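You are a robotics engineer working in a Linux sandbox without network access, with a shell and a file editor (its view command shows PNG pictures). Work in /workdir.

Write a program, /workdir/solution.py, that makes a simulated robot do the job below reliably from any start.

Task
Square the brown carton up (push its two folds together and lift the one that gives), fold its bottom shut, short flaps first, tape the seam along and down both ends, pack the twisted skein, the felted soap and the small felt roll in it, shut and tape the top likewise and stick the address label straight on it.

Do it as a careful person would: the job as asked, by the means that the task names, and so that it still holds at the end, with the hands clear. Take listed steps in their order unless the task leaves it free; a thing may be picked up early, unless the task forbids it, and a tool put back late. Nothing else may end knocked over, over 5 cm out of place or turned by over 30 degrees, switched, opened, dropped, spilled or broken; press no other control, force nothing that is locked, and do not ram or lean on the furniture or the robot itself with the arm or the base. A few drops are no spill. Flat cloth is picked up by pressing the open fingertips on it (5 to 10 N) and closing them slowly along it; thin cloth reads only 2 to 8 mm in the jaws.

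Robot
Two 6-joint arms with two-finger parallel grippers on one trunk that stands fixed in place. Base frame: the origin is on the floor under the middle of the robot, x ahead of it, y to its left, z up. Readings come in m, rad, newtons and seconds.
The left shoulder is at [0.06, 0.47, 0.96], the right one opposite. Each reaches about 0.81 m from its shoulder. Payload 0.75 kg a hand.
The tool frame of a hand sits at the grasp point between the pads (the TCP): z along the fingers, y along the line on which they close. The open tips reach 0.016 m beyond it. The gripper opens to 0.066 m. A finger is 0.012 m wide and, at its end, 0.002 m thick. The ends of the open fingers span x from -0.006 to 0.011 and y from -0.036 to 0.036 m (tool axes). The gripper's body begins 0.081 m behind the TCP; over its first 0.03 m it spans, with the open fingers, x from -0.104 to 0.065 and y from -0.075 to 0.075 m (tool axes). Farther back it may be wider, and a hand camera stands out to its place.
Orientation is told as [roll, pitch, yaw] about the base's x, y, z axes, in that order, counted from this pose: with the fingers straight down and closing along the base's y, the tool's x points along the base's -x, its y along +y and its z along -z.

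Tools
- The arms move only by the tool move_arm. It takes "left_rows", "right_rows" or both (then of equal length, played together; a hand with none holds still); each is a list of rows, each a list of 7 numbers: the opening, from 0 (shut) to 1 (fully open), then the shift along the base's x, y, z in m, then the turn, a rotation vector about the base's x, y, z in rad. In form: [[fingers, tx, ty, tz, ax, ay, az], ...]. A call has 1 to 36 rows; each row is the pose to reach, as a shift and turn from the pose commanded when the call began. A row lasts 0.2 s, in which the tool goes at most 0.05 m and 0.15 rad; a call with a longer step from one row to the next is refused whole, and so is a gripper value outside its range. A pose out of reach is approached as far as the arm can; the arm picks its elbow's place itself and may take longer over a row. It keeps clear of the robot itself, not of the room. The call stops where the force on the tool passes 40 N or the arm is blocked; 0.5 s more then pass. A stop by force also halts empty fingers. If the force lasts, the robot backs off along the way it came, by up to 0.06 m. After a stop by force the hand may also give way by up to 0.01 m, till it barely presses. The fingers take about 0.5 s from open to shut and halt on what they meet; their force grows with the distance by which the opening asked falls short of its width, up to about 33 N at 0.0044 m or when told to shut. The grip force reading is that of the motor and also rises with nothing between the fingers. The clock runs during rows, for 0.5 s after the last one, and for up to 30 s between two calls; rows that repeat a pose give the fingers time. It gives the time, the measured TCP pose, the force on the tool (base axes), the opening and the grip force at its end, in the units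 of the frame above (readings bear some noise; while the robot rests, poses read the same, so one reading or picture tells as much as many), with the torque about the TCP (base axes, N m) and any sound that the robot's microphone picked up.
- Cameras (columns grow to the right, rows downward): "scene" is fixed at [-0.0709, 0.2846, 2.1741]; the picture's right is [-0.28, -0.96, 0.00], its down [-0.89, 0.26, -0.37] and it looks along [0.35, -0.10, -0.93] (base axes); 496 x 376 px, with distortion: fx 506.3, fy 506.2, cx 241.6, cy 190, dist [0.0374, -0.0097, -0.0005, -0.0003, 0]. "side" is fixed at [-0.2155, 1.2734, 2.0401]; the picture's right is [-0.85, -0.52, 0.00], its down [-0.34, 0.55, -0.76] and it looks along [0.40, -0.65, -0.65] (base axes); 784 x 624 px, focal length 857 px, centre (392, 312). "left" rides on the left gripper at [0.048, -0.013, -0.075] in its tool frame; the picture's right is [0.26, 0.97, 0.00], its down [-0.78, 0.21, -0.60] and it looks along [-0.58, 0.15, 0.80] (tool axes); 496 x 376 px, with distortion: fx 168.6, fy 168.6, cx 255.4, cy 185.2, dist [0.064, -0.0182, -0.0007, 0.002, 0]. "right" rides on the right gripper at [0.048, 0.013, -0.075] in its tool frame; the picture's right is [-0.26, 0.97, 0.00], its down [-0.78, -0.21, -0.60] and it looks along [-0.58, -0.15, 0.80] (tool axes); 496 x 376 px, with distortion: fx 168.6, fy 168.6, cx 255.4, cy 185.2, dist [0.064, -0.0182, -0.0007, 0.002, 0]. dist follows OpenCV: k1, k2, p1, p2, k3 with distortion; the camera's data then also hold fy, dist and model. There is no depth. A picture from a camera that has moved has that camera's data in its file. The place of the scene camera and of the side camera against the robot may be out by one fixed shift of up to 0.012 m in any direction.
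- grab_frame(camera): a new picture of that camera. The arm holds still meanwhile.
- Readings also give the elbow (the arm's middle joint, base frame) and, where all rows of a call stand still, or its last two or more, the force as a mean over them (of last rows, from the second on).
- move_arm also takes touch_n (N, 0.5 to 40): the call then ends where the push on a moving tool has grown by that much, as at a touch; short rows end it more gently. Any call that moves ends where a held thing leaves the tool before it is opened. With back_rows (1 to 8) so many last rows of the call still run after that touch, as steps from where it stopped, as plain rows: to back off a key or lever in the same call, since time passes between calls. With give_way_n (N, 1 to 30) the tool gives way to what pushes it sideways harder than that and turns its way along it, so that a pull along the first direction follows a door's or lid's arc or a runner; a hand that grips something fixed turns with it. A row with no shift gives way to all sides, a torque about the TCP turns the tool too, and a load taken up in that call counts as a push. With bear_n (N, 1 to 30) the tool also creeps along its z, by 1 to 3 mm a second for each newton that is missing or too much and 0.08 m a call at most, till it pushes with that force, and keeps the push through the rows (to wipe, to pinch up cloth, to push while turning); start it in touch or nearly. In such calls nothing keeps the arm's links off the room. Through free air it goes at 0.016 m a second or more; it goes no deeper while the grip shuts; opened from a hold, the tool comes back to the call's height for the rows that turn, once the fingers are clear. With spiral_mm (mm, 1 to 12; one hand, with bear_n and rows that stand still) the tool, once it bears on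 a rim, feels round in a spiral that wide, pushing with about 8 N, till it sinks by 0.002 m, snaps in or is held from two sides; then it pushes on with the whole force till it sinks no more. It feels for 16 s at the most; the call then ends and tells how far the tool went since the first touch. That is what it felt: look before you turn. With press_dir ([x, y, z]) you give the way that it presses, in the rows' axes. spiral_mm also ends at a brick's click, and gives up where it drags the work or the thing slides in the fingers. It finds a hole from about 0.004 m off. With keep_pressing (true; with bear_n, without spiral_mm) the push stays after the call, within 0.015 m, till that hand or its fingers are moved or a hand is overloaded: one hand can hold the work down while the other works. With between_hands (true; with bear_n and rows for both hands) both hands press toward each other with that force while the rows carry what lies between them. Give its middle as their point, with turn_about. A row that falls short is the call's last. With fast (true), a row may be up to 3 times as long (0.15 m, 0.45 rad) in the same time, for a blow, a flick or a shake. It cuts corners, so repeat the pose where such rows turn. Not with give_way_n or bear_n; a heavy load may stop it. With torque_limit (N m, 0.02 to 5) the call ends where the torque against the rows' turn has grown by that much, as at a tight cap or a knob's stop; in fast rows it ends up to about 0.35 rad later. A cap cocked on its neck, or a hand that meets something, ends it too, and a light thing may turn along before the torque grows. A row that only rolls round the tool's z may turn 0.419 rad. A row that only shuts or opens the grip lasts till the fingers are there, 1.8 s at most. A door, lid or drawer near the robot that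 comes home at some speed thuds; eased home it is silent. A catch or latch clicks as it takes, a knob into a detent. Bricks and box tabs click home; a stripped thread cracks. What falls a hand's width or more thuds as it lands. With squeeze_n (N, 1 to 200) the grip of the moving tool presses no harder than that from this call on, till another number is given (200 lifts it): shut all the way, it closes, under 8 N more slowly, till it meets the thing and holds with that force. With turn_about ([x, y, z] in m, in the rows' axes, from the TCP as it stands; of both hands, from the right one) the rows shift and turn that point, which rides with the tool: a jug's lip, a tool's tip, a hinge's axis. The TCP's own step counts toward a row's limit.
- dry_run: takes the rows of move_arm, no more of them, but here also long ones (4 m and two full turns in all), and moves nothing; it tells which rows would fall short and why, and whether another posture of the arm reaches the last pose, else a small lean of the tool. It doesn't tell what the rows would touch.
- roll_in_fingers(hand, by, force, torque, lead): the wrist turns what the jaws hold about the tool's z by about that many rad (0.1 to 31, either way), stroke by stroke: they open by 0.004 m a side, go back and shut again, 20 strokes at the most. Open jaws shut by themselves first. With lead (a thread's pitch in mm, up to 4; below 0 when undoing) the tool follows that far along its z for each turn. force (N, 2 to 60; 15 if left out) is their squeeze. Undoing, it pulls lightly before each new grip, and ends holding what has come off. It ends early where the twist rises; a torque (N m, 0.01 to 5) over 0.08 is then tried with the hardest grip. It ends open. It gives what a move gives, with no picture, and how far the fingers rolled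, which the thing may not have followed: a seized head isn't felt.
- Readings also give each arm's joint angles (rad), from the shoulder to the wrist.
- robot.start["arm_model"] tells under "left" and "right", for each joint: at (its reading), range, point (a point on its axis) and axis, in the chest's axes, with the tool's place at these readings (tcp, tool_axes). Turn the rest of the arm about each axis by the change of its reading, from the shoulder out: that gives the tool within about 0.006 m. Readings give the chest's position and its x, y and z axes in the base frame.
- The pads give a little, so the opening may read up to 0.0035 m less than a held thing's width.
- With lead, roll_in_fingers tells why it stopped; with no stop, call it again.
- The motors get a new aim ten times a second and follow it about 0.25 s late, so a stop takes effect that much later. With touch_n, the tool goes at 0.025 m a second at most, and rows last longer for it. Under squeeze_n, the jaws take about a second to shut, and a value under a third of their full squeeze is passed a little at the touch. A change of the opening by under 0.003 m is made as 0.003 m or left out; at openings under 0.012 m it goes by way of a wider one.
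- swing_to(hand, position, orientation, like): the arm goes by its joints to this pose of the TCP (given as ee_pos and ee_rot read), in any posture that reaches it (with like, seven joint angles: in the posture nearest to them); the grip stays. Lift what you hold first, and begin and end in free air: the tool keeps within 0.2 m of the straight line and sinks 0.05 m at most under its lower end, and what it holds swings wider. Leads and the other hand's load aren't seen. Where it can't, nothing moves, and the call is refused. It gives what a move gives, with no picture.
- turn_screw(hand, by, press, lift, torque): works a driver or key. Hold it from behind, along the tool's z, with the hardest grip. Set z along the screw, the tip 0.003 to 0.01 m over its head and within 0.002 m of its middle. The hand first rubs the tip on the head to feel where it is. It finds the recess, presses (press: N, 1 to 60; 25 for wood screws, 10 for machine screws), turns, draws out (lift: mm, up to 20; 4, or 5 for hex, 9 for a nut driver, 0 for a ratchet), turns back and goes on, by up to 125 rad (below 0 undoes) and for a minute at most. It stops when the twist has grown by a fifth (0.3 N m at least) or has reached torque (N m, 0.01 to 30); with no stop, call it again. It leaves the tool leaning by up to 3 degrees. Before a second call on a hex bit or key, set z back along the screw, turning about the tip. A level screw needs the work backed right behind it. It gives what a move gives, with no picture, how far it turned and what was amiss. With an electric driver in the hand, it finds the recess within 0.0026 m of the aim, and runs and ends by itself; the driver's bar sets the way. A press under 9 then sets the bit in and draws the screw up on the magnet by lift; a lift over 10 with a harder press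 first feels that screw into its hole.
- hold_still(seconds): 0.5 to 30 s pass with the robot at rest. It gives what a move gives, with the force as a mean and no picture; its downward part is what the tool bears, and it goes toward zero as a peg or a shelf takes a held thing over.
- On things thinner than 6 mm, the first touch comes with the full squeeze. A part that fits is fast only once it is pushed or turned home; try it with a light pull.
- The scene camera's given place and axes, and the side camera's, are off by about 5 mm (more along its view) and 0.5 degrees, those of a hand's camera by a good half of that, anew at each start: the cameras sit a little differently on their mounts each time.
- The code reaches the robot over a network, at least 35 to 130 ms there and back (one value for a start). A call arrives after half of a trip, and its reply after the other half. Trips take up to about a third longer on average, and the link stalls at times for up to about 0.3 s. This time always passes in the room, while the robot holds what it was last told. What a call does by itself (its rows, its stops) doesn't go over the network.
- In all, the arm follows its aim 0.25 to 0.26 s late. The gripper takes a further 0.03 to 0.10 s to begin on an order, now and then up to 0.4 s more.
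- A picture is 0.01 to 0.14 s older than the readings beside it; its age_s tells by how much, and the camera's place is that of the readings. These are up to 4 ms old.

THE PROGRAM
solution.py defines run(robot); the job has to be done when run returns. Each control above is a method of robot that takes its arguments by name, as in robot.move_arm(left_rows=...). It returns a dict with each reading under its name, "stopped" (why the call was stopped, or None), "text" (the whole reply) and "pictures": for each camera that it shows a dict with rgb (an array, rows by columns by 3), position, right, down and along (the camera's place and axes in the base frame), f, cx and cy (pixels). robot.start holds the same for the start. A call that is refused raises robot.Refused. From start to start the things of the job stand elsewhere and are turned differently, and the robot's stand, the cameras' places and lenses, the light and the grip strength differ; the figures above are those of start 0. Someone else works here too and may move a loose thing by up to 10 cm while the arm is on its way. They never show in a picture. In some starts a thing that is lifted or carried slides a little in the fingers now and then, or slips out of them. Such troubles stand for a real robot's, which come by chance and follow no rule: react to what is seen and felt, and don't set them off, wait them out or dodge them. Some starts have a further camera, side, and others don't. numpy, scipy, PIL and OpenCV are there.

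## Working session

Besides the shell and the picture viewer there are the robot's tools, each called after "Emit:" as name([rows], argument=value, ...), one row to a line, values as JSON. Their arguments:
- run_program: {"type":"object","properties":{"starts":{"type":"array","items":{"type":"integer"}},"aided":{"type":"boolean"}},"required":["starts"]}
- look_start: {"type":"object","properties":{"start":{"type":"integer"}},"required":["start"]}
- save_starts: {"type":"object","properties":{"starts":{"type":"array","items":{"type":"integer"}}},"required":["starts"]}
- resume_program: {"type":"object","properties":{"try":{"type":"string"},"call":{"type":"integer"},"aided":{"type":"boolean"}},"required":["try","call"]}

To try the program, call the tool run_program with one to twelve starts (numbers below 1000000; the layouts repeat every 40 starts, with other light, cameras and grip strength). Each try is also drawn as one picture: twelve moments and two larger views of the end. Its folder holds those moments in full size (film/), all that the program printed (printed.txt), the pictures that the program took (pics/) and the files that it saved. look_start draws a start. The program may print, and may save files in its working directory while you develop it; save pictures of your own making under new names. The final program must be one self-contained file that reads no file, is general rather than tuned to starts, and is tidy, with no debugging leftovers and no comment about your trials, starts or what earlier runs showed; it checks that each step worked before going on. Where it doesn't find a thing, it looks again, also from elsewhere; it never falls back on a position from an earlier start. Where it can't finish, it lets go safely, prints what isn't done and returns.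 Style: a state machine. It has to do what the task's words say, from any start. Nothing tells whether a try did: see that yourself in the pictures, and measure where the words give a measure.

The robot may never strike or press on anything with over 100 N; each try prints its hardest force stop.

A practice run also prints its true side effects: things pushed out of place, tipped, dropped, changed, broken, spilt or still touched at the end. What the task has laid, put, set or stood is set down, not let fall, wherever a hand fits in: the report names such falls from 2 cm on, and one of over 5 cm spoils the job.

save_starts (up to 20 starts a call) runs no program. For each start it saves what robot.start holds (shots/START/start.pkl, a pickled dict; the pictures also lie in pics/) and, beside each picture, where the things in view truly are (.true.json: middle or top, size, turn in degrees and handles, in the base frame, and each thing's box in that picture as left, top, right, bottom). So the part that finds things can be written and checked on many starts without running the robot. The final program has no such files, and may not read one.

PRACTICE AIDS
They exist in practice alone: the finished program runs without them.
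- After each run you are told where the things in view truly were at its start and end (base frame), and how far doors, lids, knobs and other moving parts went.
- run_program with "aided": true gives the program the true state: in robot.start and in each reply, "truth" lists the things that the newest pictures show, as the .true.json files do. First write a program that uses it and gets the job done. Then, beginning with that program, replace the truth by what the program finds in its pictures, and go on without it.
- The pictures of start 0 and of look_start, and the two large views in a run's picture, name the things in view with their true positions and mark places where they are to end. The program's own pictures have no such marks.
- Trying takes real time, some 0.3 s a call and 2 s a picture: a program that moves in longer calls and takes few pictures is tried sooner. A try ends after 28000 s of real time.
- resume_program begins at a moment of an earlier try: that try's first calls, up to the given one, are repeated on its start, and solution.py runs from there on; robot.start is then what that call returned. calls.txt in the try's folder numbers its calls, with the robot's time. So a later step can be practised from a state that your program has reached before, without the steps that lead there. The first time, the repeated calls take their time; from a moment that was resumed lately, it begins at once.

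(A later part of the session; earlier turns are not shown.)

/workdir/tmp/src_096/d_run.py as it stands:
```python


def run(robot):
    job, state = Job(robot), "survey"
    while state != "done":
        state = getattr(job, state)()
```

```bash
cd /workdir && sed -n 1,480p dev/src/c_job.py
```

```text
# ---------------------------------------------------------------- the job

TRIES = 12
# Angles of flaps from upright, inward. A short flap only passes between long flaps that are ajar.
AJAR, HALF_SHUT, SHUT = -6.0, 25.0, 80.0
GUN_WEIGHT = 3.5 * Z
# The way of the gun's roller, in stretches of points: toward the far end, up from the top, pitch of the gun, push
# toward the far end and push down.
TO_THE_WALL = [[(0.145, 0.04, -98), (0.14, -0.036, -82)]]
UP_THE_WALL = [[(0.119, -0.036, -79, -8)],
               [(0.119, -0.018, -82, -8.5), (0.119, 0.002, -90, -8.5)]]
ONTO_THE_TOP = [[(0.119, 0.009, -102, -7.5), (0.115, 0.017, -112, -4), (0.095, 0.014, -116, 0, 2.5)],
                [(0.067, 0.012, -116, 0, 7.5)],
                [(0.03, 0.012, -110, 0, 7.5)]]
ALONG_THE_TOP = [[(0.0, 0.012, -110, 0, 7.5), (-0.03, 0.012, -115, 0, 7.5)],
                 [(-0.06, 0.012, -125, 0, 7.5), (-0.08, 0.012, -135, 0, 7.5)],
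                 [(-0.105, 0.012, -146, 0, 7.5), (-0.134, 0.006, -152, 0, 2.5), (-0.132, -0.002, -155)]]
DOWN_THE_WALL = [[(-0.122, -0.002, -155), (-0.119, 0.0, -155, 7), (-0.119, -0.004, -155, 7)],
                 [(-0.119, -0.021, -155, 7)],
                 [(-0.119, -0.041, -155, 7)]]
EFFORTS = 1.0, 1.12, 1.25, 1.4
# The things to pack and where each is laid: from the carton's middle toward its far end and to the left, and the height
# from which it is lowered by feel. They keep to the near end, so that the far flap has room to be creased.
ITEMS = {"skein": (-0.025, -0.034, 0.043), "soap": (-0.025, 0.029, 0.05), "roll": (-0.033, -0.007, 0.057)}
SIZES = {"skein": (0.15, 0.038, 0.037), "roll": (0.13, 0.037, 0.038), "soap": (0.082, 0.054, 0.032)}
# Where the left hand looks from at first (x, y, z, heading, tilt, roll); the right hand mirrors it.
SURVEY = [(0.30, 0.42, 1.02, 0, 15, 0), (0.33, 0.45, 0.98, -50, 30, 0), (0.34, 0.33, 1.0, -60, 45, 50),
          (0.33, 0.22, 0.98, -30, 20, 90), (0.28, 0.18, 1.0, -20, 35, 0), (0.32, 0.17, 0.96, -50, 40, -60),
          (0.30, 0.20, 1.0, 20, 35, -40), (0.33, 0.30, 0.97, 40, 25, 0), (0.27, 0.33, 1.03, -15, 45, 0),
          (0.2, 0.27, 1.04, -10, 20, 0)]


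def apart(a, b):
    """How far two places (x, y, yaw) differ, with a turn counted 0.1 m from its middle."""
    return norm(np.subtract(a[:2], b[:2])) + 0.1 * abs(math.radians(wrap(a[2] - b[2], 180)))


def harder(stretches, effort):
    return [[(*point[:3], *(effort * push for push in point[3:])) for point in stretch] for stretch in stretches]


def footprint(name, place):
    """The blocks that a thing fills."""
    parts = {"gun": [((0.04, 0.0085), (0.104, 0.104, 0.058)), ((-0.09, -0.018), (0.13, 0.024, 0.046)), ((0.12, -0.035), (0.07, 0.06, 0.054))],
             "label": [((0.026, 0), (0.13, 0.12, 0.075))]}.get(name) or [((0, 0), SIZES[name])]
    return [block(level(place) + rot(Z, place[2]) @ vec(*middle, size[2] / 2), place[2], size) for middle, size in parts]


def lying(place, opening):
    """The carton that lies on a long wall at a place, with the short walls raised by an angle."""
    return Carton("lying", *(place + 0.072 * cos(opening) * heading(place[2])), opening - 90)


class Job:
    """A state machine: each state does one step, checks it and names the next state."""

    def __init__(self, robot):
        self.hands = Hands(robot)
        self.L, self.R, self.eyes = self.hands.L, self.hands.R, Eyes(self.hands)
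        self.go, self.solid = self.hands.go, self.hands.solid
        self.places, self.homes, self.flat, self.opening, self.carton, self.front = {}, {}, None, 0, None, 0.2
        self.visits, self.packed, self.taped, self.labelled = collections.Counter(), set(), set(), False
        self.maybe, self.seat, self.label_grip = [], None, None

    def step(self, state):
        """Run one state and name the next."""
        self.visits[state] += 1
        if self.visits[state] > TRIES:
            return "give_up"
        try:
            return getattr(self, state)()
        except (Trouble, self.hands.robot.Refused) as trouble:
            print(f"{state}: {trouble}")
            return "done" if state == "give_up" else "recover"

    def next_step(self):
        """The step that the squared carton, as it was last seen, is ready for."""
        pose, (far, left, near, right) = self.carton.pose, self.carton.flaps
        if pose in ("lying", "on end"):
            return "stand_up" if pose == "lying" else "set_upright"
        if pose in self.taped:
            return "tip_over" if pose == "bottom up" else "press_label" if self.label_on_top() is not None else "take_label"
        if self.to_pack:
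            return "pick" if max(left, right) < -25 else "spread"
        if min(left, right) > HALF_SHUT:
            return "check_tape" if min(left, right) > 72 else "fold_left"
        if not -14 < left < (3 if pose == "upright" else 14):
            return "spread" if left > 0 else "gather"
        return "fold_near" if far > SHUT - 4 * min(self.visits["crease_far"], 4) and near > 30 or right > HALF_SHUT else "fold_short"

    @property
    def to_pack(self):
        return [name for name in ITEMS if name not in self.packed and self.carton.pose == "upright"]

    # ------------------------------------------------------------ mishaps

    def put_back(self, arm):
        """Set the thing in this hand down where it was taken."""
        name, way = arm.holds, [pose[:2] for pose in arm.way_back]
        if name == "gun":
            way = [(p - axes @ (self.seat[0] + self.seat[1] @ HANDLE), axes) for p, axes in way]
        self.hands.enter(arm, [(0.0,)], lambda: way)
        self.go({arm: [way[1], (way[2][0] + 0.002 * Z, None, None, 0.3 * GUN_WEIGHT * (name == "gun"))]}, step=0.009)
        self.hands.jaws([arm], 1, NONE)
        self.note(name, self.homes.pop(name))
        self.go({arm: way[0]})

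    def free_hands(self):
        """Set down what the hands hold, but for the label, and back them off. What has slipped out is sought below."""
        for arm in (self.R, self.L):
            if arm.holds in self.homes and arm.width < 0.012:
                self.places[arm.holds], arm.holds = level(arm.p, self.places[arm.holds][2]), None
            if arm.holds == "carton":
                self.hands.lower(arm, 0.06 * (arm.width > 0.001))
            if arm.holds == "carton" or not arm.holds and arm.width > 0.001:
                self.let_go(arm)
            if arm.holds == "gun":
                self.go({arm: (arm.aim[0] + 0.03 * unit(level(arm.p + arm.R @ self.roller - self.carton.top, 0)), None, None, GUN_WEIGHT)}, step=0.008)
            back = 0.08 * level(arm.shoulder - arm.p, 0) + np.clip(1.1 - arm.p[2], 0.0, 0.12) * Z
            self.go({arm: (arm.aim[0] + back, None, None, NONE)}, step=0.015)
            self.hands.settle(arm, within=0.006)
            if arm.holds in self.homes:
                self.put_back(arm)

    def recover(self):
        self.free_hands()
        return "survey" if not self.carton else "inspect_lying" if self.carton.pose == "lying" and not self.maybe else "inspect"

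    def give_up(self):
        steps = {"square the carton up": self.opening > 72, "shut and tape its bottom": "bottom up" in self.taped,
                 **{f"pack the {name}": name in self.packed for name in ITEMS},
                 "shut and tape its top": "upright" in self.taped, "stick the label on straight": self.labelled}
        print("Not done:", ", ".join(step for step, done in steps.items() if not done))
        self.free_hands()
        return "done"

    # ------------------------------------------------------------ looking

    def lookout(self, arm, target, bearing=105, rise=42, away=0.27):
        """A pose from which the hand's camera has a target clear of the fingers."""
        toward = bearing * arm.side
        return target + away * (cos(rise) * heading(toward) + sin(rise) * Z), lean(toward + 180, 78 - rise), 1, NONE

    def note(self, name, place):
        self.places[name], self.solid[name] = place, footprint(name, place)

    def locate(self, name, arm):
        """Find a thing anew: from where the hand is, else from other sides. Tells whether it lay as it was thought to."""
        old, views = self.places[name], [self.eyes.look(arm), self.eyes.look()]
        for bearing in (None, 130, 175, 90):
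            if bearing:
                self.hands.travel({arm: self.lookout(arm, level(old), -bearing, 55, 0.3)})
                views = views[-2:] + [self.eyes.look(arm), self.eyes.look()]
            place, score = spot(name, views, old, 0.25 if bearing else 0.13)
            if score > 0.45:
                self.note(name, place)
                return not bearing and apart(old, place) < 0.015
        raise Trouble(f"the {name} is not to be seen")

    def reach_for(self, arm, name, options, way_for):
        """Travel to the start of the best way to a thing and make sure that it still lies there; gives that way."""
        for _ in range(4):
            chosen = self.hands.enter(arm, options, way_for, [name])
            if self.locate(name, arm):
                break
        return way_for(*chosen)

    def taken(self, arm, name, way):
        """Note that a hand has taken a thing by this way; one that had slipped out keeps its first place to return to."""
        arm.holds, self.solid[name] = name, []
        if name not in self.homes:
            self.homes[name], arm.way_back = self.places[name], way

    def watch(self, *arms, flaps=()):
        """Find the carton anew, and the angles of these flaps; these arms are free to go and look."""
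        for bearing, span, least in ((105, 0.13, 0.72), (135, 0.13, 0.68), (80, 0.24, 0.64)):
            if arms:
                self.hands.travel({arm: self.lookout(arm, self.carton.middle + 0.03 * Z, bearing, 51, 0.29) for arm in arms})
            numbers, share, carton = find_carton([self.carton] + self.maybe, self.eyes.look_all(), flaps, span)
            if share > least:
                carton.numbers = numbers
                self.carton, self.solid["carton"], self.maybe = carton, carton.blocks(), []
                return
        raise Trouble("the carton does not show as it should")

    def confirm(self):
        """Make sure that nobody has moved the carton while a hand was on its way."""
        numbers, share, carton = find_carton([self.carton], self.eyes.look_all(), (), 0.13)
        if share > 0.68 and apart(numbers, carton.numbers) > 0.015:
            carton.numbers = numbers
            raise Trouble("the carton has been moved")

    def inspect(self):
        """Look at the squared carton with the free hands, and name the step that it is ready for."""
        loose = self.carton.pose in {"bottom up", "upright"} - self.taped
        self.watch(*(arm for arm in (self.L, self.R) if not arm.holds), flaps=FLAPS * loose)
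        return self.next_step()

    def watch_lying(self, wide=0.132):
        """Find the lying carton anew, flat or opened by some angle; tells whether it shows."""
        views = self.eyes.look_all()

        def find(place, angle, span):
            if angle < 5:
                return *find_flat(views, place, span, min(40, 8 + 230 * span)), 0
            numbers, share = lying(place, angle).fit(views, span)
            return numbers[:3] + 0.072 * sin(numbers[3]) * heading(numbers[2]), share, 90 + numbers[3]

        others = sorted((a for a in (0, 12, 26, 42, 58, 74, 88) if abs(a - self.opening) > 5), key=lambda a: abs(a - self.opening))
        for angle, span in [(self.opening, 0.024), (self.opening, wide)] + [(a, wide) for a in others]:
            place, share, angle = find(self.flat, angle, span)
            if share > 0.6:
                place, share, angle = find(place, angle, 0.006)
            if share > 0.72:
                self.flat, self.opening, self.carton = place, angle, lying(place, angle)
                self.solid["carton"] = self.carton.blocks() if angle else []
                return True
        return False

    def lies_still(self):
        place, opening = self.flat, self.opening
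        return self.watch_lying() and apart(place, self.flat) < 0.008 and abs(opening - self.opening) < 6

    def inspect_lying(self):
        """Look at the lying carton with both hands, and name the step that it is ready for."""
        middle = level(self.flat, TABLE + 0.07 * sin(self.opening)) + 0.07 * cos(self.opening) * heading(self.flat[2])
        for bearing, away, wide in ((125, 0.27, 0.132), (100, 0.33, 0.25)):
            self.hands.travel({arm: self.lookout(arm, middle, bearing, away=away) for arm in (self.L, self.R)})
            if self.watch_lying(wide):
                return "make_room" if self.opening < 14 else "flatten" if self.opening < 72 else "stand_up"
        raise Trouble("the lying carton is not to be seen")

    def survey(self):
        """Look round with both hands, calibrate on what is seen and find the things."""
        self.solid["back"], views = [between((0.5, -1, 0), (1, 1, 1.04))], []
        for x, y, z, toward, tilt, roll in SURVEY:
            self.hands.travel({arm: (vec(x, y * arm.side, z), lean(toward * arm.side, tilt, roll * arm.side), 1)
                               for arm in (self.L, self.R)})
            views += [self.eyes.look(self.L), self.eyes.look(self.R)]
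        views.append(self.eyes.look())
        self.flat, share = self.eyes.calibrate(views)
        if share < 0.55:
            return "survey"
        self.front = table_front(views)
        self.solid["back"] = [between((self.front + 0.35, -0.02, 0), (1, 0.7, 1.04)), between((self.front + 0.49, -1, 0), (1, 1, 1.1))]
        for name in PARTS:
            side = 1 if name in ITEMS else -1
            place, score = spot(name, [v for v in views if not v.arm or v.arm.side == side], (self.front + 0.2, 0.36 * side), 0.3)
            if score < 0.4:
                return "survey"
            self.note(name, place)
        self.carton = lying(self.flat, 0)
        return "make_room"

    # ------------------------------------------------------------ squaring the carton

    def berth(self, yaw, wish, nearest=0.36, high=0.18):
        """A place for the standing carton at the table's front, as near to the y wished for as other things allow."""
        x = max(nearest, self.front + 0.03 + 0.05 * abs(cos(yaw)) + 0.025 * abs(sin(yaw)))
        rim = np.array([rot(Z, yaw) @ vec(a, b, 0.03) for a in np.linspace(-0.105, 0.105, 5) for b in (-0.07, 0, 0.07)])
        things = [b for name in ITEMS for b in self.solid.get(name, [])]
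        hand = self.R.balls(*self.to_handle(25, 0)[-1], 1)

        def cost(y):
            balls = np.column_stack([rim + vec(x, y, TABLE), np.full(len(rim), 0.045)])
            walls = block((x, y, TABLE), yaw, (LONG + 0.03, SHORT + 0.03, 2 * high))
            return abs(y - wish) + 8 * overlap(balls, self.solid["gun"]) + 5 * overlap(balls, things) + 8 * overlap(hand, [walls])

        return vec(x, min(np.arange(-0.08, 0.12, 0.005), key=cost), yaw)

    def taping_berth(self):
        """With the seam across the right arm, the gun reaches both of its ends."""
        return self.berth(ramp(self.front, 0.29, 0.37, -26, -33), ramp(self.front, 0.29, 0.37, 0.015, -0.01),
                          0.385 if self.carton.pose == "upright" else 0.36)

    def crowding(self, place, fingers=True):
        """How much the flat carton, and the fingers at its folds, would run into other things at this place."""
        spots = [(x, y, 0.012) for x in (-0.097, -0.04, 0.18, 0.237) for y in np.linspace(-0.113, 0.113, 7)]
        spots += [(-0.128, y, 0.022) for y in (-0.02, 0.02)] * fingers + [(0.272, y, 0.024) for y in (-0.01, 0.01)] * fingers
        balls = np.array([(*(level(place, TABLE + 0.019) + rot(Z, place[2]) @ vec(x, y, 0)), radius) for x, y, radius in spots])
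        return overlap(balls, self.solid["gun"]) + 0.5 * overlap(balls, [b for name in ITEMS for b in self.solid[name]])

    def make_room(self):
        """Slide the flat carton to where both hands get at its folds."""
        def cost(place):
            fold = level(place) + 0.26 * heading(place[2])
            return (10 * self.crowding(place) + 3 * max(0.0, abs(place[0] - x - 0.01) - 0.02) + max(0.0, abs(place[1] - 0.12) - 0.04)
                    + 4 * max(0.0, norm(fold - level(self.R.shoulder)) - 0.58) + 0.004 * max(0.0, abs(place[2] + 86) - 8)
                    + 0.3 * apart(place, self.flat) + 5 * self.crowding((place + self.flat) / 2, False))

        x, start = max(0.37, self.front + 0.07), self.flat
        goal = min((vec(x + dx, start[1] + dy, yaw) for dx in (-0.015, 0, 0.02, 0.04)
                    for dy in np.arange(-0.1, 0.061, 0.01) for yaw in range(-102, -69, 6)), key=cost)
        if cost(start) < cost(goal) + 0.07 * self.visits["make_room"]:
            return "square"

        def drag(along, toward, tilt):
            R, places = lean(toward, tilt), [start + (goal - start) * k for k in (0, 0.5, 1)]
            way = [tip_at(level(p, TABLE + 0.007) + along * heading(p[2]), rot(Z, p[2] - start[2]) @ R, 1,
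                          4 * units(level(p - start, 0)) - 6 * Z) for p in places]
            return [(way[0][0] + 0.06 * Z, R, 1, NONE)] + way + [(way[-1][0] + 0.1 * Z, way[-1][1], 1, NONE)]

        options = {arm: [(5 * abs(along - 0.07) + 0.02 * tilt, along, azimuth(level(start) + along * heading(start[2]) - arm.shoulder), tilt)
                         for along in (-0.03, 0.02, 0.07, 0.12, 0.17) for tilt in (0, 6, 12)] for arm in (self.L, self.R)}
        arm = min(options, key=lambda arm: self.hands.choose(arm, options[arm], drag)[2])
        way = drag(*self.hands.enter(arm, options[arm], drag))
        if self.lies_still():
            self.go({arm: way[1:-1]}, step=0.01)
            self.go({arm: (arm.p + 0.08 * Z, None, None, NONE)})
            self.flat = goal
        return "inspect_lying"

    def square(self):
        """Push the two folds together, lift the right one, and bend the walls well over so that they spring back square."""
        L, R, yaw = self.L, self.R, self.flat[2]
        e, shift = heading(yaw), np.clip(self.flat[1] - 0.05, 0.05, 0.12)
        left, right = level(self.flat) - 0.128 * e, level(self.flat) + 0.268 * e

        def both(up, inward=0.0, force=0.0):
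            return {L: tip_at(left + inward * e + up * Z, lean(yaw, 4), 0.6, force * e),
                    R: tip_at(right - inward * e + up * Z, lean(yaw + 180, 14), 0, -force * e)}

        def lifted(angles, effort=1.0):
            ways = {L: [], R: []}
            for angle in angles:
                slide, force = ramp(angle, 30, 90, 0, 1), effort * np.interp(angle, [0, 10, 30, 60, 90], [17, 15, 10, 7, 6])
                arc = SHORT * ((cos(angle) - 1) * e + sin(angle) * Z)
                ways[L].append(tip_at(left + slide * (shift * e + 0.008 * Z), lean(yaw, ramp(angle, 14, 85, 4, 52)), None, force * e))
                ways[R].append(tip_at(right + slide * (shift * e - 0.025 * Z) + arc, lean(yaw + 180, ramp(angle, 40, 90, 14, 0)), None, -force * e))
            return ways

        def over(angle, force):
            return tip_at(top + 0.125 * (cos(angle) * e + (sin(angle) - 1) * Z),
                          lean(yaw + 160, ramp(angle, 100, 140, 0, 25), -20), None, force * (-4 * e - 10 * Z))

        self.hands.travel({arm: (p, axes, 1) for arm, (p, axes, *_) in both(0.09).items()})
        if not self.lies_still():
            return "inspect_lying"
        self.go(both(0.015), step=0.02, free=True)
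        self.hands.settle(L, R, within=0.003)
        self.go(both(-0.006), step=0.005)
        left[2], right[2] = L.tip[2] + 0.0028, R.tip[2] + 0.003
        self.go(both(0.0), step=0.005)
        self.hands.creep(both(0.0, 0.018), 4)
        self.go(both(0.0, 0.02, 2), step=0.005)
        left, right = L.tip, R.tip
        self.go(lifted([0]), step=0.005)
        span = norm(L.tip - R.tip)
        self.go(lifted([2, 4, 6, 8, 10, 14, 18, 22, 26, 30]), step=0.006)
        if not 0.004 < span - norm(L.tip - R.tip) < 0.03:
            self.go(lifted([20, 10, 4], 0.4), step=0.01)
            self.go({arm: [(arm.p + k * 0.02 * e + 0.005 * Z, None, None, NONE), (arm.p + k * 0.04 * e + 0.09 * Z,)]
                     for arm, k in ((L, -1), (R, 1))})
            return "inspect_lying"
        self.go(lifted(range(40, 91, 10)), step=0.01)
        self.flat, self.opening, top = self.flat + shift * e, 84, R.tip - 0.004 * Z
        self.go({R: tip_at(top, R.aim[1], None, -5 * e - 10 * Z)}, step=0.005)
        self.go({L: [tip_at(L.tip + 0.05 * Z - 0.03 * e, L.aim[1], None, NONE), tip_at(left + 0.19 * Z - 0.1 * e, lean(yaw, 13))]})
        self.go({R: [over(angle, ramp(angle, 90, 120, 1, 0.3)) for angle in range(95, 151, 5)]}, step=0.01)
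        self.go({R: [over(angle, 0) for angle in range(150, 99, -10)] + [(top + 0.06 * Z,), (top + 0.1 * Z + 0.02 * e,)]}, step=0.02)
        self.solid["carton"] = lying(self.flat, self.opening).blocks()
        return "inspect_lying"

    def flatten(self):
        """Press a carton that is only ajar flat again, to begin anew."""
        e, axes = heading(self.flat[2]), lean(self.flat[2] + 180, 10)
        way = [tip_at(level(self.flat, TABLE + 0.004) + (0.05 + SHORT * cos(angle)) * e + SHORT * sin(angle) * Z, axes, 1, -5 * Z)
               for angle in np.linspace(self.opening, 0, 8)]
        self.hands.travel({self.R: (way[0][0] + 0.04 * Z, axes, 1)})
        self.go({self.R: way + [(way[-1][0] + 0.1 * Z, axes, 1, NONE)]}, step=0.015)
        self.opening = 8
        return "inspect_lying"

    # ------------------------------------------------------------ holding the carton by a flap

    def pinch(self, arm, flap, options, onward=lambda p, R, *more: []):
        """Take hold of a flap. Options: dislike, along, tilt, roll and what more the way onward needs. Gives that way."""
        def way(along, tilt, roll, *more):
            p, R = self.carton.pinched(flap, self.carton.flaps[flap], along, tilt, roll)
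            off = self.carton.pinched(flap, self.carton.flaps[flap], along, tilt, roll, 0.11)[0]
            poses = [(off - 0.02 * R[:, 2], R, 1, NONE), (p, R)] + onward(p, R, *more)
            return poses + [self.withdrawn(*poses[-1])]

        chosen = self.hands.enter(arm, options, way)
        poses = way(*chosen)
        self.confirm()
        self.go({arm: poses[1]}, step=0.015)
        self.hands.jaws([arm], 0)
        if not 0.001 < arm.width < 0.009:
            raise Trouble("no flap is between the fingers")
        arm.holds = "carton"
        return poses[2:-1], *chosen[3:]

    @staticmethod
    def withdrawn(p, R):
        return p - 0.035 * R[:, 2] + 0.025 * Z, R

    def let_go(self, *arms):
        self.hands.jaws(arms, 1, NONE)
        self.go({arm: self.withdrawn(*arm.aim) for arm in arms})

    def swing(self, p, R, after, heights, sense=1):
        """The way of a hand that holds the carton while this turns into another pose; heights are those of its middle."""
        start, axis = self.carton, sense * rotvec(after.attitude @ self.carton.attitude.T)
        way = []
        for k, height in zip(np.linspace(0, 1, len(heights)), heights):
            Q = rot(Z, start.yaw + k * (after.yaw - start.yaw)) @ turn(k * axis) @ rot(Z, -start.yaw)
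            way.append((level(start.middle + k * (after.middle - start.middle), TABLE + height) + Q @ (p - start.middle), Q @ R))
        return way

    def expect(self, after):
        """The carton is about to be moved; till it is seen again, it may also be as it was."""
        self.carton, self.solid["carton"], self.maybe = after, after.blocks(), [self.carton]

    def set_down(self, arm, way, after):
        self.expect(after)
        self.go({arm: way[:-1]}, step=0.025)
        self.go({arm: (*way[-1], None, -2 * Z)}, step=0.01)

    def carry(self, arm, place):
        """Slide the carton, which this hand holds, to a place."""
        after = Carton(self.carton.pose, *place)
        after.numbers[3:] = self.carton.numbers[3:]
        lift = self.carton.lift
        self.set_down(arm, self.swing(*arm.aim, after, (lift + 0.004, lift + 0.01, lift + 0.01, lift + 0.01, lift + 0.008, lift)), after)

    def stand_up(self):
        """Take a short bottom flap and stand the carton on its other end."""
        goals = {yaw: Carton("bottom up", *self.berth(yaw, 0.03), self.carton.numbers[3]) for yaw in (-85, -70, -55)}

        def onward(p, R, yaw):
            return self.swing(p, R, goals[yaw], (0.074, 0.13, 0.17, 0.18, 0.185, 0.175, 0.16, 0.1215))

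        options = [(0.01 * abs(tilt - 45) + 0.01 * abs(yaw + 85) + 5 * abs(along + 0.015), along, tilt, roll, yaw)
                   for along in (-0.015, -0.04) for tilt in (30, 45, 55) for roll in (0, 180) for yaw in goals]
        way, yaw = self.pinch(self.L, NEAR, options, onward)
        self.set_down(self.L, way, goals[yaw])
        self.let_go(self.L)
        return self.inspect()

    # ------------------------------------------------------------ shutting an end

    def hold(self, arm, along, place):
        """Take the right long flap toward one end, raise it upright, slide the carton to a place, and press it down."""
        carton, after = self.carton, Carton(self.carton.pose, *place)

        def onward(p, axes, *grasp):
            raised = [carton.pinched(RIGHT, angle, *grasp) for angle in np.linspace(carton.flaps[RIGHT], AJAR, 4)]
            return raised + self.swing(*raised[-1], after, [after.lift] * 3)

        grasps = [(along, -np.sign(along) * tilt, roll) for tilt in (0, 10, 20, 30, 42) for roll in (0, 180)]
        way, *_ = self.pinch(arm, RIGHT, [(0.02 * abs(abs(grasp[1]) - 20), *grasp, *grasp) for grasp in grasps], onward)
        self.go({arm: [(*pose, None, -2 * Z) for pose in way[:4]]}, step=0.012)
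        carton.flaps[RIGHT] = AJAR
        if apart(after.numbers, carton.numbers) > 0.025:
            self.carry(arm, place)
        self.go({arm: (None, None, None, -4 * Z)})
        self.watch(self.hands.other(arm))

    def push_short(self, flap, angles, aside, tilt, grip, force):
        """The way of two fingertips on a short flap, so far to the left of its middle."""
        inward, left = self.carton.crease(flap)[2], heading(self.carton.yaw + 90)
        axes = lean(azimuth(inward), tilt)
        arc = [tip_at(self.carton.on_flap(flap, angle, 0.05, 0.003) + aside * left, axes, grip, force * (cos(angle) * inward - sin(angle) * Z))
               for angle in angles]
        return [(arc[0][0] - 0.06 * inward + 0.02 * Z, axes, grip, NONE), (arc[0][0] - 0.025 * inward, axes)] + arc

    def true_up(self):
        """Take a short flap in each hand, and bring the walls square while the carton slides to lie between the arms."""
        after, grasps = Carton(self.carton.pose, *self.berth(-80, 0.02)), {}

        def onward(flap, *grasp):
            stages = [Carton(after.pose, *numbers) for numbers in np.linspace(self.carton.numbers[:4], after.numbers[:4], 5)]
            return [stage.pinched(flap, 0, *grasp) for stage in stages] + [after.pinched(flap, 8, *grasp)]

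        for arm, flap, side in ((self.L, NEAR, -1), (self.R, FAR, 1)):
            options = [(0.02 * abs(tilt - 10), *grasp, flap, *grasp) for tilt in (-10, 0, 10, 20, 30, 42)
                       for grasp in [(0.025 * side, tilt * side, 90 - 90 * side)]]
```

```bash
cd /workdir && sed -n 481,960p dev/src/c_job.py; cat dev/src/d_run.py
```

```text
            _, *grasps[arm] = self.pinch(arm, flap, options, lambda p, R, *grasp: onward(*grasp))
            if arm is self.L and self.carton.yaw > -32:
                self.carry(arm, after.numbers[:3])
                self.watch(self.R)
        ways = {arm: onward(*grasp) for arm, grasp in grasps.items()}
        after.flaps[:] = self.carton.flaps
        self.expect(after)
        self.go({arm: [(*pose, None, -1.5 * Z) for pose in way] for arm, way in ways.items()}, step=0.012)
        self.hands.jaws(ways, 0.45, NONE)

    def fold_short(self):
        """Push both short flaps in at once, so that the pushes cancel."""
        def push(flap):
            inward, way = carton.crease(flap)[2], []
            for angle in range(0, 101, 10):
                axes = rot(np.cross(inward, Z), ramp(angle, 0, 60, 5, 25)) @ lean(carton.yaw + 90, 10)
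                point = carton.on_flap(flap, angle, 0.052, 0.002) + 0.025 * heading(carton.yaw + 90)
                way.append(tip_at(point + 0.015 * axes[:, 1] * np.sign(axes[:, 1] @ inward), axes, 0.45,
                                  ramp(angle, 0, 30, 0, 4) * (cos(angle) * inward - sin(angle) * Z)))
            return way

        fresh = max(self.carton.flaps[[FAR, NEAR]]) < 14
        if fresh:
            self.true_up()
        carton = self.carton
        ways = {self.L: push(NEAR), self.R: push(FAR)}
        if not fresh:
            self.hands.travel({arm: (way[0][0] + 0.05 * Z, *way[0][1:]) for arm, way in ways.items()})
            self.confirm()
        self.go(ways, step=0.01)
        carton.flaps[[FAR, NEAR]] = 60, 100
        self.leave_flap(self.R, FAR)
        self.watch(flaps=[FAR])
        if carton.flaps[FAR] > 40:
            return "crease_far"
        self.leave_flap(self.L, NEAR)
        self.inspect()
        return "spread"

    def leave_flap(self, arm, flap):
        inward = self.carton.crease(flap)[2]
        self.go({arm: [(arm.aim[0] + up * Z - out * inward, None, None, NONE) for up, out in ((0.055, 0.03), (0.1, 0.1))]}, step=0.02)

    def crease_far(self):
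        """Pinch the far flap well down toward its wall, so that it stays shut by itself."""
        R, carton = self.R, self.carton
        middle, _, inward, _ = carton.crease(FAR)

        def press(tilt):
            return [tip_at(middle + (inside - 0.036) * inward + 0.028 * heading(carton.yaw + 90) + z * Z, lean(carton.yaw + 90, tilt), 1)
                    for inside, z in ((0.03, 0.11), (0.035, 0.05), (0.046, 0.015), (0.046, -0.006), (0.042, -0.028))]

        way = press(*self.hands.enter(R, [(0.02 * tilt, tilt) for tilt in (6, 12, 18, 26)], press, ["carton"]))
        self.go({R: way[1]}, free=True)
        self.go({R: way[2:]}, step=0.01)
        self.go({R: [(R.aim[0] - 0.002 * inward, None, grip) for grip in (0.8, 0.6, 0.4)]})
        self.hands.jaws([R], 0.24 if self.visits["crease_far"] == 1 else 0)
        self.hands.jaws([R], 1)
        self.go({R: way[0]}, step=0.02)
        self.leave_flap(self.L, NEAR)
        carton.flaps[[FAR, NEAR]] = 100, 60
        return self.inspect()

    def fold_near(self):
        """Slide the carton to where it is taped; there one finger keeps the near flap down and the other backs the left wall."""
        L, R = self.L, self.R
        if self.carton.flaps[RIGHT] <= HALF_SHUT:
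            self.hold(R, -0.035, self.taping_berth())
        carton, seam, left = self.carton, heading(self.carton.yaw), heading(self.carton.yaw + 90)
        way = self.push_short(NEAR, np.linspace(25, 102, 7), 0.077, 35, 1, 2.5)
        self.hands.travel({L: (way[0][0] - 0.02 * seam, *way[0][1:])})
        self.go({L: (way[1][0] - 0.02 * seam,)}, free=True)
        self.go({L: way[2:] + [(way[-1][0] - 0.033 * (1 - grip) * left, None, grip) for grip in (0.85, 0.7, 0.55, 0.44)]}, step=0.01)
        carton.flaps[NEAR] = 100
        self.let_go(R)
        self.watch(R, flaps=[NEAR])
        if carton.flaps[NEAR] < 60 or norm(L.tip - carton.on_flap(NEAR, 100, 0.05) - 0.0585 * left) > 0.02:
            raise Trouble("the near flap has not gone down")
        return "fold_right"

    def fold_right(self):
        """Fold the right long flap over the short ones, pushing against the left hand."""
        L, R, carton = self.L, self.R, self.carton
        inward, angles = carton.crease(RIGHT)[2], np.linspace(min(0.0, carton.flaps[RIGHT]), 90, 10)

        def push(skew, tilt, roll):
            axes = lean(azimuth(inward) + skew, tilt, roll)
            shift = -0.038 * heading(carton.yaw) - 0.034 * axes[:, 1] * np.sign(axes[2, 1])
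            arc = [tip_at(carton.on_flap(RIGHT, angle, ramp(angle, 45, 90, 0.056, 0.045), 0.004) + shift, axes, 1,
                          5 * cos(angle) * inward - np.interp(angle, [0, 45, 90], [2, 5, 12]) * Z) for angle in angles]
            return [(arc[0][0] - 0.05 * inward + 0.02 * Z, axes, 1), (arc[0][0] - 0.03 * inward, axes)] + arc

        options = [(0.02 * abs(skew) + 0.02 * abs(tilt - 45), skew, tilt, roll) for skew in (0, 12, 24) for tilt in (35, 45, 55) for roll in (90, -90)]
        way = push(*self.hands.enter(R, options, push))
        self.go({R: way[1]}, free=True)
        self.go({R: way[2:], L: [(None, None, None, -4.5 * cos(angle) * inward - 2.5 * Z) for angle in angles]}, step=0.012)
        carton.flaps[RIGHT] = 90
        self.watch(flaps=[RIGHT])
        if carton.flaps[RIGHT] < 50 or R.p[2] > R.aim[0][2] + 0.012:
            raise Trouble("the right flap has not gone down")
        return "fold_left"

    def fold_left(self):
        """Fold the left long flap, and hold both long flaps down with the left hand."""
        L, R, carton = self.L, self.R, self.carton
        inward, axes = carton.crease(LEFT)[2], lean(carton.yaw, 35)

        def straddle(angle):
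            grip = ramp(angle, 60, 90, 1, 0.8)
            point = carton.on_flap(LEFT, angle, ramp(angle, 0, 90, 0.055, 0.048), 0.0025) - 0.07 * heading(carton.yaw)
            return tip_at(point + 0.033 * grip * inward, axes, grip,
                          ramp(angle, 0, 20, 0, 6) * cos(angle) * inward - np.interp(angle, [0, 60, 90], [0, 6, 16]) * Z)

        way = [straddle(angle) for angle in (0, 10, 20, 30, 45, 55, 65, 75, 85, 90) if angle > min(carton.flaps[LEFT], 90) - 15]
        if carton.flaps[LEFT] > HALF_SHUT:
            self.hands.travel({L: (way[0][0] + 0.04 * Z, axes, 1)})
        else:
            self.go({L: [(L.aim[0] + 0.025 * Z - 0.004 * inward, None, None, NONE), (L.aim[0] + 0.05 * Z - 0.006 * inward, axes, 1)]}, step=0.015)
        self.go({L: way}, step=0.01)
        self.go({R: [(R.p + 0.03 * Z, None, None, NONE), (R.p + 0.08 * Z + 0.06 * inward,)]})
        carton.flaps[:] = 90
        self.watch(R, flaps=[LEFT, RIGHT])
        if min(carton.flaps[[LEFT, RIGHT]]) < 40 or L.tip[2] > carton.top[2] + 0.009:
            raise Trouble("the long flaps have not gone down")
        return "take_gun"

    # ------------------------------------------------------------ taping

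    def to_handle(self, tilt, skew):
        """The way down to the tape gun's handle."""
        place = self.places["gun"]
        p, axes = level(place, TABLE + 0.029) + rot(Z, place[2]) @ HANDLE, lean(place[2] + skew, tilt, 180)
        return [(p + 0.13 * Z, axes), (p + 0.04 * Z, axes), (p, axes)]

    def seat_cost(self, seat):
        return self.R.rate(self.taping(seat))[0]

    def take_gun(self):
        R = self.R
        options = [(self.seat_cost(gun_seat(tilt)) + 0.04 * abs(skew), tilt, skew) for tilt in range(20, 41, 5) for skew in (-6, -3, 0, 3, 6)]
        way = self.reach_for(R, "gun", options, self.to_handle)
        self.go({R: (*way[1], 1)}, free=True)
        self.go({R: way[2]}, step=0.012)
        self.hands.jaws([R], 0)
        if not 0.018 < R.width < 0.026:
            self.let_go(R)
            return "take_gun"
        self.taken(R, "gun", way)
        self.seat = gun_seat(math.degrees(math.acos(-R.R[2, 2])))
        self.go({R: (*way[0], None, GUN_WEIGHT)}, step=0.015)
        return "right_gun"

    def right_gun(self):
        """A gun that has sagged in the fingers shortens the reach: it is set right against the carton's side."""
        R, right = self.R, heading(self.carton.yaw - 90)
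        best = min(map(gun_seat, range(20, 46, 5)), key=self.seat_cost)

        def way(x, pitch):
            poses = [(self.gun_pose(seat, x, z, pitch), off) for seat, z, off in
                     ((self.seat, 0.04, 0.14), (self.seat, -0.025, 0.125), (self.seat, -0.025, 0.103), (best, -0.025, 0.1), (best, -0.02, 0.125), (best, 0.05, 0.125))]
            return [(p + off * right, *more) for (p, *more), off in poses]

        options = [(3 * abs(x - 0.04), x, pitch) for x in (0.0, 0.04, 0.08) for pitch in (-70, -90, -110, -130)]
        self.seat_gun()
        chosen = self.hands.enter(R, options, way)
        for _ in range(3):
            self.seat_gun()
            if self.seat_cost(self.seat) < self.seat_cost(best) + 0.7 or self.seat[1][2, 0] < best[1][2, 0] + 0.07:
                break
            self.go({R: way(*chosen)}, step=0.012, swing=0.06)
        return "tape"

    def seat_gun(self):
        """Look how the gun sits in the right hand."""
        if self.R.width < 0.012:
            raise Trouble("the tape gun is not in the hand")
        seat, share = find_held_gun(self.eyes.look(self.R), self.R.p, self.R.R)
        origin, axes = self.seat = seat if share > 0.58 else self.seat
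        self.R.load = np.array([(*(origin + axes @ part), radius) for part, radius in
                                ((HUB, 0.058), (ROLLER - 0.02 * X, 0.035), (HANDLE - 0.09 * X, 0.018))])

    @property
    def roller(self):
        return self.seat[0] + self.seat[1] @ ROLLER

    def gun_pose(self, seat, x, z, pitch, forward=0.0, down=0.0):
        seam = heading(self.carton.yaw)
        nose, side = sin(pitch) * Z - cos(pitch) * seam, np.cross(seam, Z)
        axes = np.column_stack([nose, np.cross(side, nose), side]) @ seat[1].T
        return self.carton.top + x * seam + z * Z - axes @ (seat[0] + seat[1] @ ROLLER), axes, None, GUN_WEIGHT + forward * seam - down * Z

    def taping(self, seat):
        return [self.gun_pose(seat, *point) for point in sum(TO_THE_WALL + UP_THE_WALL + ONTO_THE_TOP + ALONG_THE_TOP + DOWN_THE_WALL, [])]

    def roll_tape(self, stretches):
        """Gives the number of rips heard: the tape rips every few centimetres while it unrolls."""
        self.hands.heard = ""
        for stretch in stretches:
            self.seat_gun()
            self.go({self.R: [self.gun_pose(self.seat, *point) for point in stretch]}, step=0.007)
            self.R.steer(heading(self.carton.yaw + 90), self.roller)
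        return self.hands.heard.count("rip")

    def start_tape(self):
        """Press the roller on the far wall, harder and harder till the tape takes, and roll it up. Tells whether it took."""
        self.roll_tape(TO_THE_WALL)
        for effort in EFFORTS:
            foot, climb = harder(UP_THE_WALL, effort)
            if self.roll_tape([foot]):
                break
        return self.roll_tape([climb] + ONTO_THE_TOP) >= 2

    def end_tape(self):
        """Roll down the near wall, and again harder till the tape takes there too."""
        return any(self.roll_tape(harder(DOWN_THE_WALL, effort)) >= 2 for effort in EFFORTS)

    def steady(self):
        """Press the shut carton down with the left hand, beside the seam."""
        inward = self.carton.crease(LEFT)[2]

        def press(roll):
            point, axes = self.carton.top - 0.047 * inward + 0.015 * heading(self.carton.yaw), lean(azimuth(inward), 45, roll)
            return [tip_at(point + 0.05 * Z - 0.02 * inward, axes, 0, NONE), tip_at(point + 0.012 * Z, axes), tip_at(point, axes, 0, -12 * Z)]

        way = press(*self.hands.enter(self.L, [(0.0, roll) for roll in (90, -90)], press))
        self.go({self.L: way[1]}, free=True)
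        self.go({self.L: way[2]}, step=0.006)

    def tape(self):
        """Roll tape up the far wall, along the seam and down the near wall, and tear it off over the blade.

        The left hand holds the flaps down till the tape does, and then steps aside.
        """
        L, R, left = self.L, self.R, heading(self.carton.yaw + 90)
        self.hands.enter(R, [(0.0,)], lambda: self.taping(self.seat), ["carton", "hand"])
        laid = self.start_tape()
        if laid and L.grip:
            self.go({L: [(L.p + 0.04 * Z, None, None, NONE), (L.p + 0.05 * Z + 0.1 * left,)]}, step=0.02)
            self.steady()
        laid = laid and self.roll_tape(ALONG_THE_TOP) >= 4 and self.end_tape()
        x, _, z = (R.p + R.R @ self.roller - self.carton.top) @ rot(Z, self.carton.yaw)
        pitch = ramp(x, -0.12, 0.12, -130, -95)
        self.go({R: [self.gun_pose(self.seat, 1.3 * x, z + up, pitch) for up in (0.015, 0.15)]}, step=0.012)
        if not laid and self.visits["tape"] % 2:
            return "right_gun"
        self.go({L: [(L.p + 0.03 * Z, None, None, NONE), (L.p + 0.06 * Z + 0.08 * left, None, 1)]}, step=0.02)
        return "put_gun"

    def put_gun(self):
        self.seat_gun()
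        self.put_back(self.R)
        return "check_tape"

    def check_tape(self):
        """Look at the seam and at both end walls; where tape is missing, another strip is laid."""
        carton = self.carton
        self.watch(self.L, self.R, flaps=[LEFT, RIGHT])
        self.hands.travel({arm: self.lookout(arm, carton.top - 0.04 * Z, bearing, 33, 0.26) for arm, bearing in ((self.L, 125), (self.R, 62))})
        shown = carton.tape_shown(self.eyes.look_all())
        if (shown[np.isfinite(shown)] < 0.22).any():
            return "fold_left"
        self.taped.add(carton.pose)
        self.visits.clear()
        carton.flaps[:] = 90
        return self.next_step()

    # ------------------------------------------------------------ turning the carton over

    def tip_over(self):
        """Take the carton between both hands and turn it onto its far end."""
        carton, after = self.carton, Carton("on end", *self.berth(0, 0.05))

        def turned(arm, spin, slant):
            inward = heading(carton.yaw - 90 * arm.side)
            axes = rot(heading(carton.yaw + 90), -spin) @ lean(azimuth(inward), 90 - slant)
            p = tip_at(carton.middle - 0.05 * heading(carton.yaw) - 0.0735 * inward + 0.009 * Z, axes)[0]
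            poses = self.swing(p, axes, after, (0.138, 0.162, 0.176, 0.179, 0.171, 0.153, 0.125), -1)
            pushes = [10 * heading(yaw - 90 * arm.side) for yaw in np.linspace(carton.yaw, after.yaw, len(poses))]
            end, last, out = poses[-1][0] - 0.019 * Z, poses[-1][1], -unit(pushes[-1])
            return ([(p - 0.05 * inward + 0.05 * Z, axes, 0.7, NONE), (p - 0.025 * inward, axes), (p - 0.003 * inward, axes), (p, axes, 0.7, pushes[0])]
                    + [(*pose, None, push) for pose, push in zip(poses, pushes)]
                    + [(end, last), (end, last, None, NONE), (end + 0.03 * out, last), (end + 0.05 * out + 0.07 * Z, last)])

        ways, options = {}, [(0.03 * abs(slant - 7), spin, slant) for spin in (30, 45, 65, 85) for slant in (3, 7, 12)]
        for arm in (self.L, self.R):
            ways[arm] = turned(arm, *self.hands.enter(arm, options, lambda *chosen: turned(arm, *chosen), ["carton", "hand"]))
        self.confirm()
        self.go({arm: way[1] for arm, way in ways.items()}, free=True)
        self.expect(after)
        for part, step in ((slice(2, 4), 0.01), (slice(4, -4), 0.02), (slice(-4, -1), 0.008), (slice(-1, None), 0.03)):
            self.go({arm: way[part] for arm, way in ways.items()}, step=step)
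        return self.inspect()

    def set_upright(self):
        """Take the left flap and stand the carton on its taped bottom."""
        goals = {yaw: Carton("upright", *self.berth(yaw, ramp(self.front, 0.28, 0.38, 0.04, 0.09))) for yaw in (-20, -10, 0, 10)}

        def onward(p, R, yaw):
            return self.swing(p, R, goals[yaw], (0.109, 0.135, 0.145, 0.142, 0.13, 0.112, 0.088, 0.052))

        options = [(0.01 * abs(tilt - 40) + 0.01 * abs(yaw + 20), 0.015, -tilt, roll, yaw)
                   for tilt in (20, 30, 40) for roll in (0, 180) for yaw in goals]
        way, yaw = self.pinch(self.L, LEFT, options, onward)
        self.set_down(self.L, way, goals[yaw])
        self.let_go(self.L)
        return self.inspect()

    # ------------------------------------------------------------ packing

    def both_sides(self, way_for):
        """Lead each hand along its way for the long flap on its side, both at once, so that their pushes cancel."""
        ways, options = {}, [(0.01 * abs(tilt - 15), tilt, roll) for tilt in (5, 15, 25, 35, 45) for roll in (0, 180)]
        for arm, flap in ((self.L, LEFT), (self.R, RIGHT)):
            ways[arm] = way_for(flap, *self.hands.enter(arm, options, lambda *chosen: way_for(flap, *chosen), ["carton", "hand"]))
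        self.confirm()
        self.go({arm: way[1] for arm, way in ways.items()}, free=True)
        self.go({arm: way[2:-1] for arm, way in ways.items()}, step=0.01)
        self.go({arm: way[-1] for arm, way in ways.items()})

    def spread(self):
        """Bend both long flaps outward, so that a hand fits between them, or else a short flap."""
        carton, limit = self.carton, -80 if self.to_pack else -20

        def bend(flap, tilt, roll):
            inward = carton.crease(flap)[2]
            axes = rot(np.cross(inward, Z), 20) @ lean(carton.yaw, tilt, roll)
            finger = 0.033 * axes[:, 1] * np.sign(axes[:, 1] @ inward)
            arc = [tip_at(carton.on_flap(flap, angle, 0.046, -0.002) - finger, axes, 1, 6 * (sin(angle) * Z - cos(angle) * inward))
                   for angle in np.linspace(carton.flaps[flap], limit, 7)]
            return ([(arc[0][0] + 0.02 * inward + z * Z, axes, 1, NONE) for z in (0.07, 0)] + arc
                    + [(arc[1][0] + 0.008 * inward + z * Z, axes, 1, NONE) for z in (0.005, 0.07)])

        self.both_sides(bend)
        carton.flaps[[LEFT, RIGHT]] = limit / 2
        return self.inspect()

    def look_inside(self):
        """Note which things lie in the carton."""
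        carton = self.carton
        self.hands.travel({self.L: tip_at(carton.middle + 0.15 * Z - 0.01 * heading(carton.yaw), lean(carton.yaw - 10, 14, 180), 1)})
        view = self.eyes.look(self.L)
        floor = level(carton.middle, TABLE + 0.035) + np.array([rot(Z, carton.yaw) @ vec(x, y, 0) for x in np.linspace(-0.1, 0.1, 41)
                                                                for y in np.linspace(-0.065, 0.065, 27)])
        self.packed |= {name for name in ITEMS if (view.shows(PARTS[name][0][0], floor) > 0).sum() > 15}

    def pick(self):
        """Take up the next thing that is not in the carton."""
        self.look_inside()
        if not self.to_pack:
            return self.inspect()
        L, name = self.L, self.to_pack[0]
        width = SIZES[name][1]

        def take(turned, tilt):
            place, grip = self.places[name], min(1.0, (width + 0.022) / JAWS)
            return [tip_at(level(place, TABLE + z), lean(place[2] + turned, tilt), grip, NONE) for z in (0.11, 0.05, 0.007)]

        way = self.reach_for(L, name, [(0.03 * abs(tilt - 4), turned, tilt) for turned in (0, 180) for tilt in (-8, 4, 14)], take)
        self.go({L: way[1]}, free=True)
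        self.hands.settle(L, within=0.002)
        self.go({L: way[2]}, step=0.01)
        self.hands.jaws([L], 0)
        if not width - 0.014 < L.width < width + 0.005:
            self.hands.jaws([L], 1)
            self.go({L: way[0]})
            return "pick"
        self.taken(L, name, way)
        L.load = np.array([(k * (SIZES[name][0] / 2 - 0.015), 0, 0.004, 0.028) for k in (-1, 0, 1)])
        self.go({L: (way[0][0] + 0.07 * Z,)}, step=0.015)
        return "stow"

    def stow(self):
        """Lay the thing into the carton: two go side by side, the third in the groove between them."""
        L, carton, name = self.L, self.carton, self.L.holds
        along, aside, high = ITEMS[name]
        bed, seam = level(carton.middle) + rot(Z, carton.yaw) @ vec(along, aside, 0), heading(carton.yaw)
        shaft = [tip_at(bed + k * (0.007 + along) * -seam + z * Z, rot(seam, 410 * aside * slant) @ lean(carton.yaw, tilt))
                 for k, z, slant, tilt in ((1, 0.215, 0, 22), (1, 0.14, 0, 14), (1, 0.09, 1, 10), (0, high + 0.01, 1, 2), (0, high, 1, 2))]
        self.hands.travel({L: shaft[0]})
        self.confirm()
        self.go({L: shaft[1:3]}, step=0.02, free=True)
        self.go({L: shaft[3:]}, step=0.012)
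        self.hands.lower(L, high - 0.015)
        self.hands.jaws([L], min(1.0, (SIZES[name][1] + 0.009) / JAWS))
        self.go({L: [(L.aim[0] + 0.035 * Z,)] + shaft[2::-1]}, step=0.015)
        return "pick"

    def gather(self):
        """Bend both long flaps in, so that they spring back upright."""
        carton = self.carton

        def bend(flap, tilt, roll):
            inward = carton.crease(flap)[2]
            axes = rot(np.cross(inward, Z), 24) @ lean(carton.yaw, tilt, roll)
            arc = [tip_at(carton.on_flap(flap, angle, 0.048, 0.004) + min(0.0, 0.03 * sin(angle)) * inward, axes, 0, 4 * inward)
                   for angle in np.linspace(carton.flaps[flap], -8 - 0.55 * carton.flaps[flap], 7)]
            return ([(arc[0][0] - 0.015 * inward + z * Z, axes, 0, NONE) for z in (0.07, 0)] + arc
                    + [(arc[-1][0] - 0.05 * inward, axes, 0, NONE), (arc[-1][0] - 0.06 * inward + 0.07 * Z, axes)])

        self.both_sides(bend)
        carton.flaps[[LEFT, RIGHT]] = AJAR
        return self.inspect()

    # ------------------------------------------------------------ labelling

    def laying(self, toward, axes):
        """The way that sets the hanging end of the label on the carton and lowers the rest after it."""
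        end = self.carton.top + 0.052 * heading(toward) - 0.024 * heading(self.carton.yaw + 90)
        return [tip_at(end - 0.092 * cos(angle) * heading(toward) + (0.095 * sin(angle) + up) * Z, rot(Z, toward) @ axes)
                for angle, up in ((45, 0.035), (45, 0), (30, 0), (15, 0), (4, 0))]

    def label_on_top(self):
        """The place of the label on the carton, if it lies there."""
        views = [self.eyes.look(arm) for arm in (self.L, self.R) if not arm.holds] + [self.eyes.look()]
        place, score = spot("label", views, self.carton.top, 0.06, self.carton.top[2] - PARTS["label"][0][1])
        return place if score > 0.5 and not self.R.holds else None

    def take_label(self):
        """Pinch the label's free edge and peel it off the dispenser."""
        R = self.R
        if R.holds:
            return "stick_label"

        def peel(skew, roll, turned):
            place, axes = self.places["label"], lean(0, 55, roll) @ rot(Y, skew)
            edge, back = level(place, TABLE + 0.081) - 0.044 * heading(place[2]), -rot(Z, place[2]) @ unit(level(axes[:, 2], 0) + 0.3 * X)
            way = [tip_at(edge + far * back + up * Z, rot(Z, place[2]) @ axes) for far, up in ((0.06, 0.05), (0.04, 0), (0, 0), (0.01, 0.09))]
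            return way + self.laying(self.carton.yaw + turned, axes)

        options = [(0.0003 * skew ** 2, skew, roll, turned) for skew in range(-60, 61, 15) for roll in (90, -90) for turned in (0, 180)]
        way = self.reach_for(R, "label", options, peel)
        self.go({R: (*way[1][:2], 0.7)}, free=True)
        self.hands.settle(R)
        self.go({R: way[2]}, step=0.008)
        self.hands.settle(R, within=0.002)
        self.hands.jaws([R], 0)
        R.holds, R.load, self.label_grip = "label", np.array([(0, 0, 0.075, 0.05)]), rot(Z, -self.places["label"][2]) @ R.R
        self.go({R: way[3]}, step=0.008)
        return "stick_label"

    def dab(self, point, tilt, roll):
        """The way of the left fingertips down onto a point of the carton's top and up again."""
        return [tip_at(point + z * Z, lean(self.carton.yaw - 90, tilt, roll), 0.6, push * Z) for z, push in ((0.025, 0), (0, -6), (0.025, 0))]

    def reach_top(self, point):
        options = [(0.02 * tilt, tilt, roll) for tilt in (15, 25, 35, 45) for roll in (0, 180)]
        return self.hands.enter(self.L, options, lambda *pose: self.dab(point, *pose))

    def stick_label(self):
        """Lay the label along the seam, and hold it down while the right fingers slide off it."""
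        L, R, carton = self.L, self.R, self.carton
        toward, = self.hands.enter(R, [(0.0, carton.yaw + turned) for turned in (0, 180)], lambda toward: self.laying(toward, self.label_grip))
        ahead, left = heading(toward), heading(carton.yaw + 90)
        self.hands.settle(R)
        self.confirm()
        self.go({R: self.laying(toward, self.label_grip)[1:]}, step=0.006)
        point = carton.top + 0.022 * ahead - 0.014 * left
        way = self.dab(point, *self.reach_top(point))
        self.go({L: way[1]}, step=0.005)
        self.hands.jaws([R], 0.15)
        self.go({R: (R.aim[0] - 0.04 * ahead,)}, step=0.004)
        self.go({R: (R.aim[0] - 0.02 * ahead - 0.08 * left + 0.05 * Z,), L: way[2]})
        return self.inspect()

    def press_label(self):
        """Press the label on all over, and see that it lies straight."""
        L, place = self.L, self.label_on_top()
        if place is not None:
            points = [level(place, self.carton.top[2]) + rot(Z, place[2]) @ vec(x, y, 0)
                      for x, y in ((-0.025, 0.02), (-0.025, -0.02), (0.025, -0.02), (0.025, 0.02))]
            pose = self.reach_top(points[0])
            self.go({L: [step for point in points for step in self.dab(point, *pose)]}, step=0.008)
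        self.watch(L, self.R)
        place = self.label_on_top()
        if place is None:
            return "take_label"
        self.labelled = abs(wrap(place[2] - self.carton.yaw, 180)) < 8
        return "done" if self.labelled else "give_up"


def run(robot):
    job, state = Job(robot), "survey"
    while state != "done":
        state = job.step(state)
```

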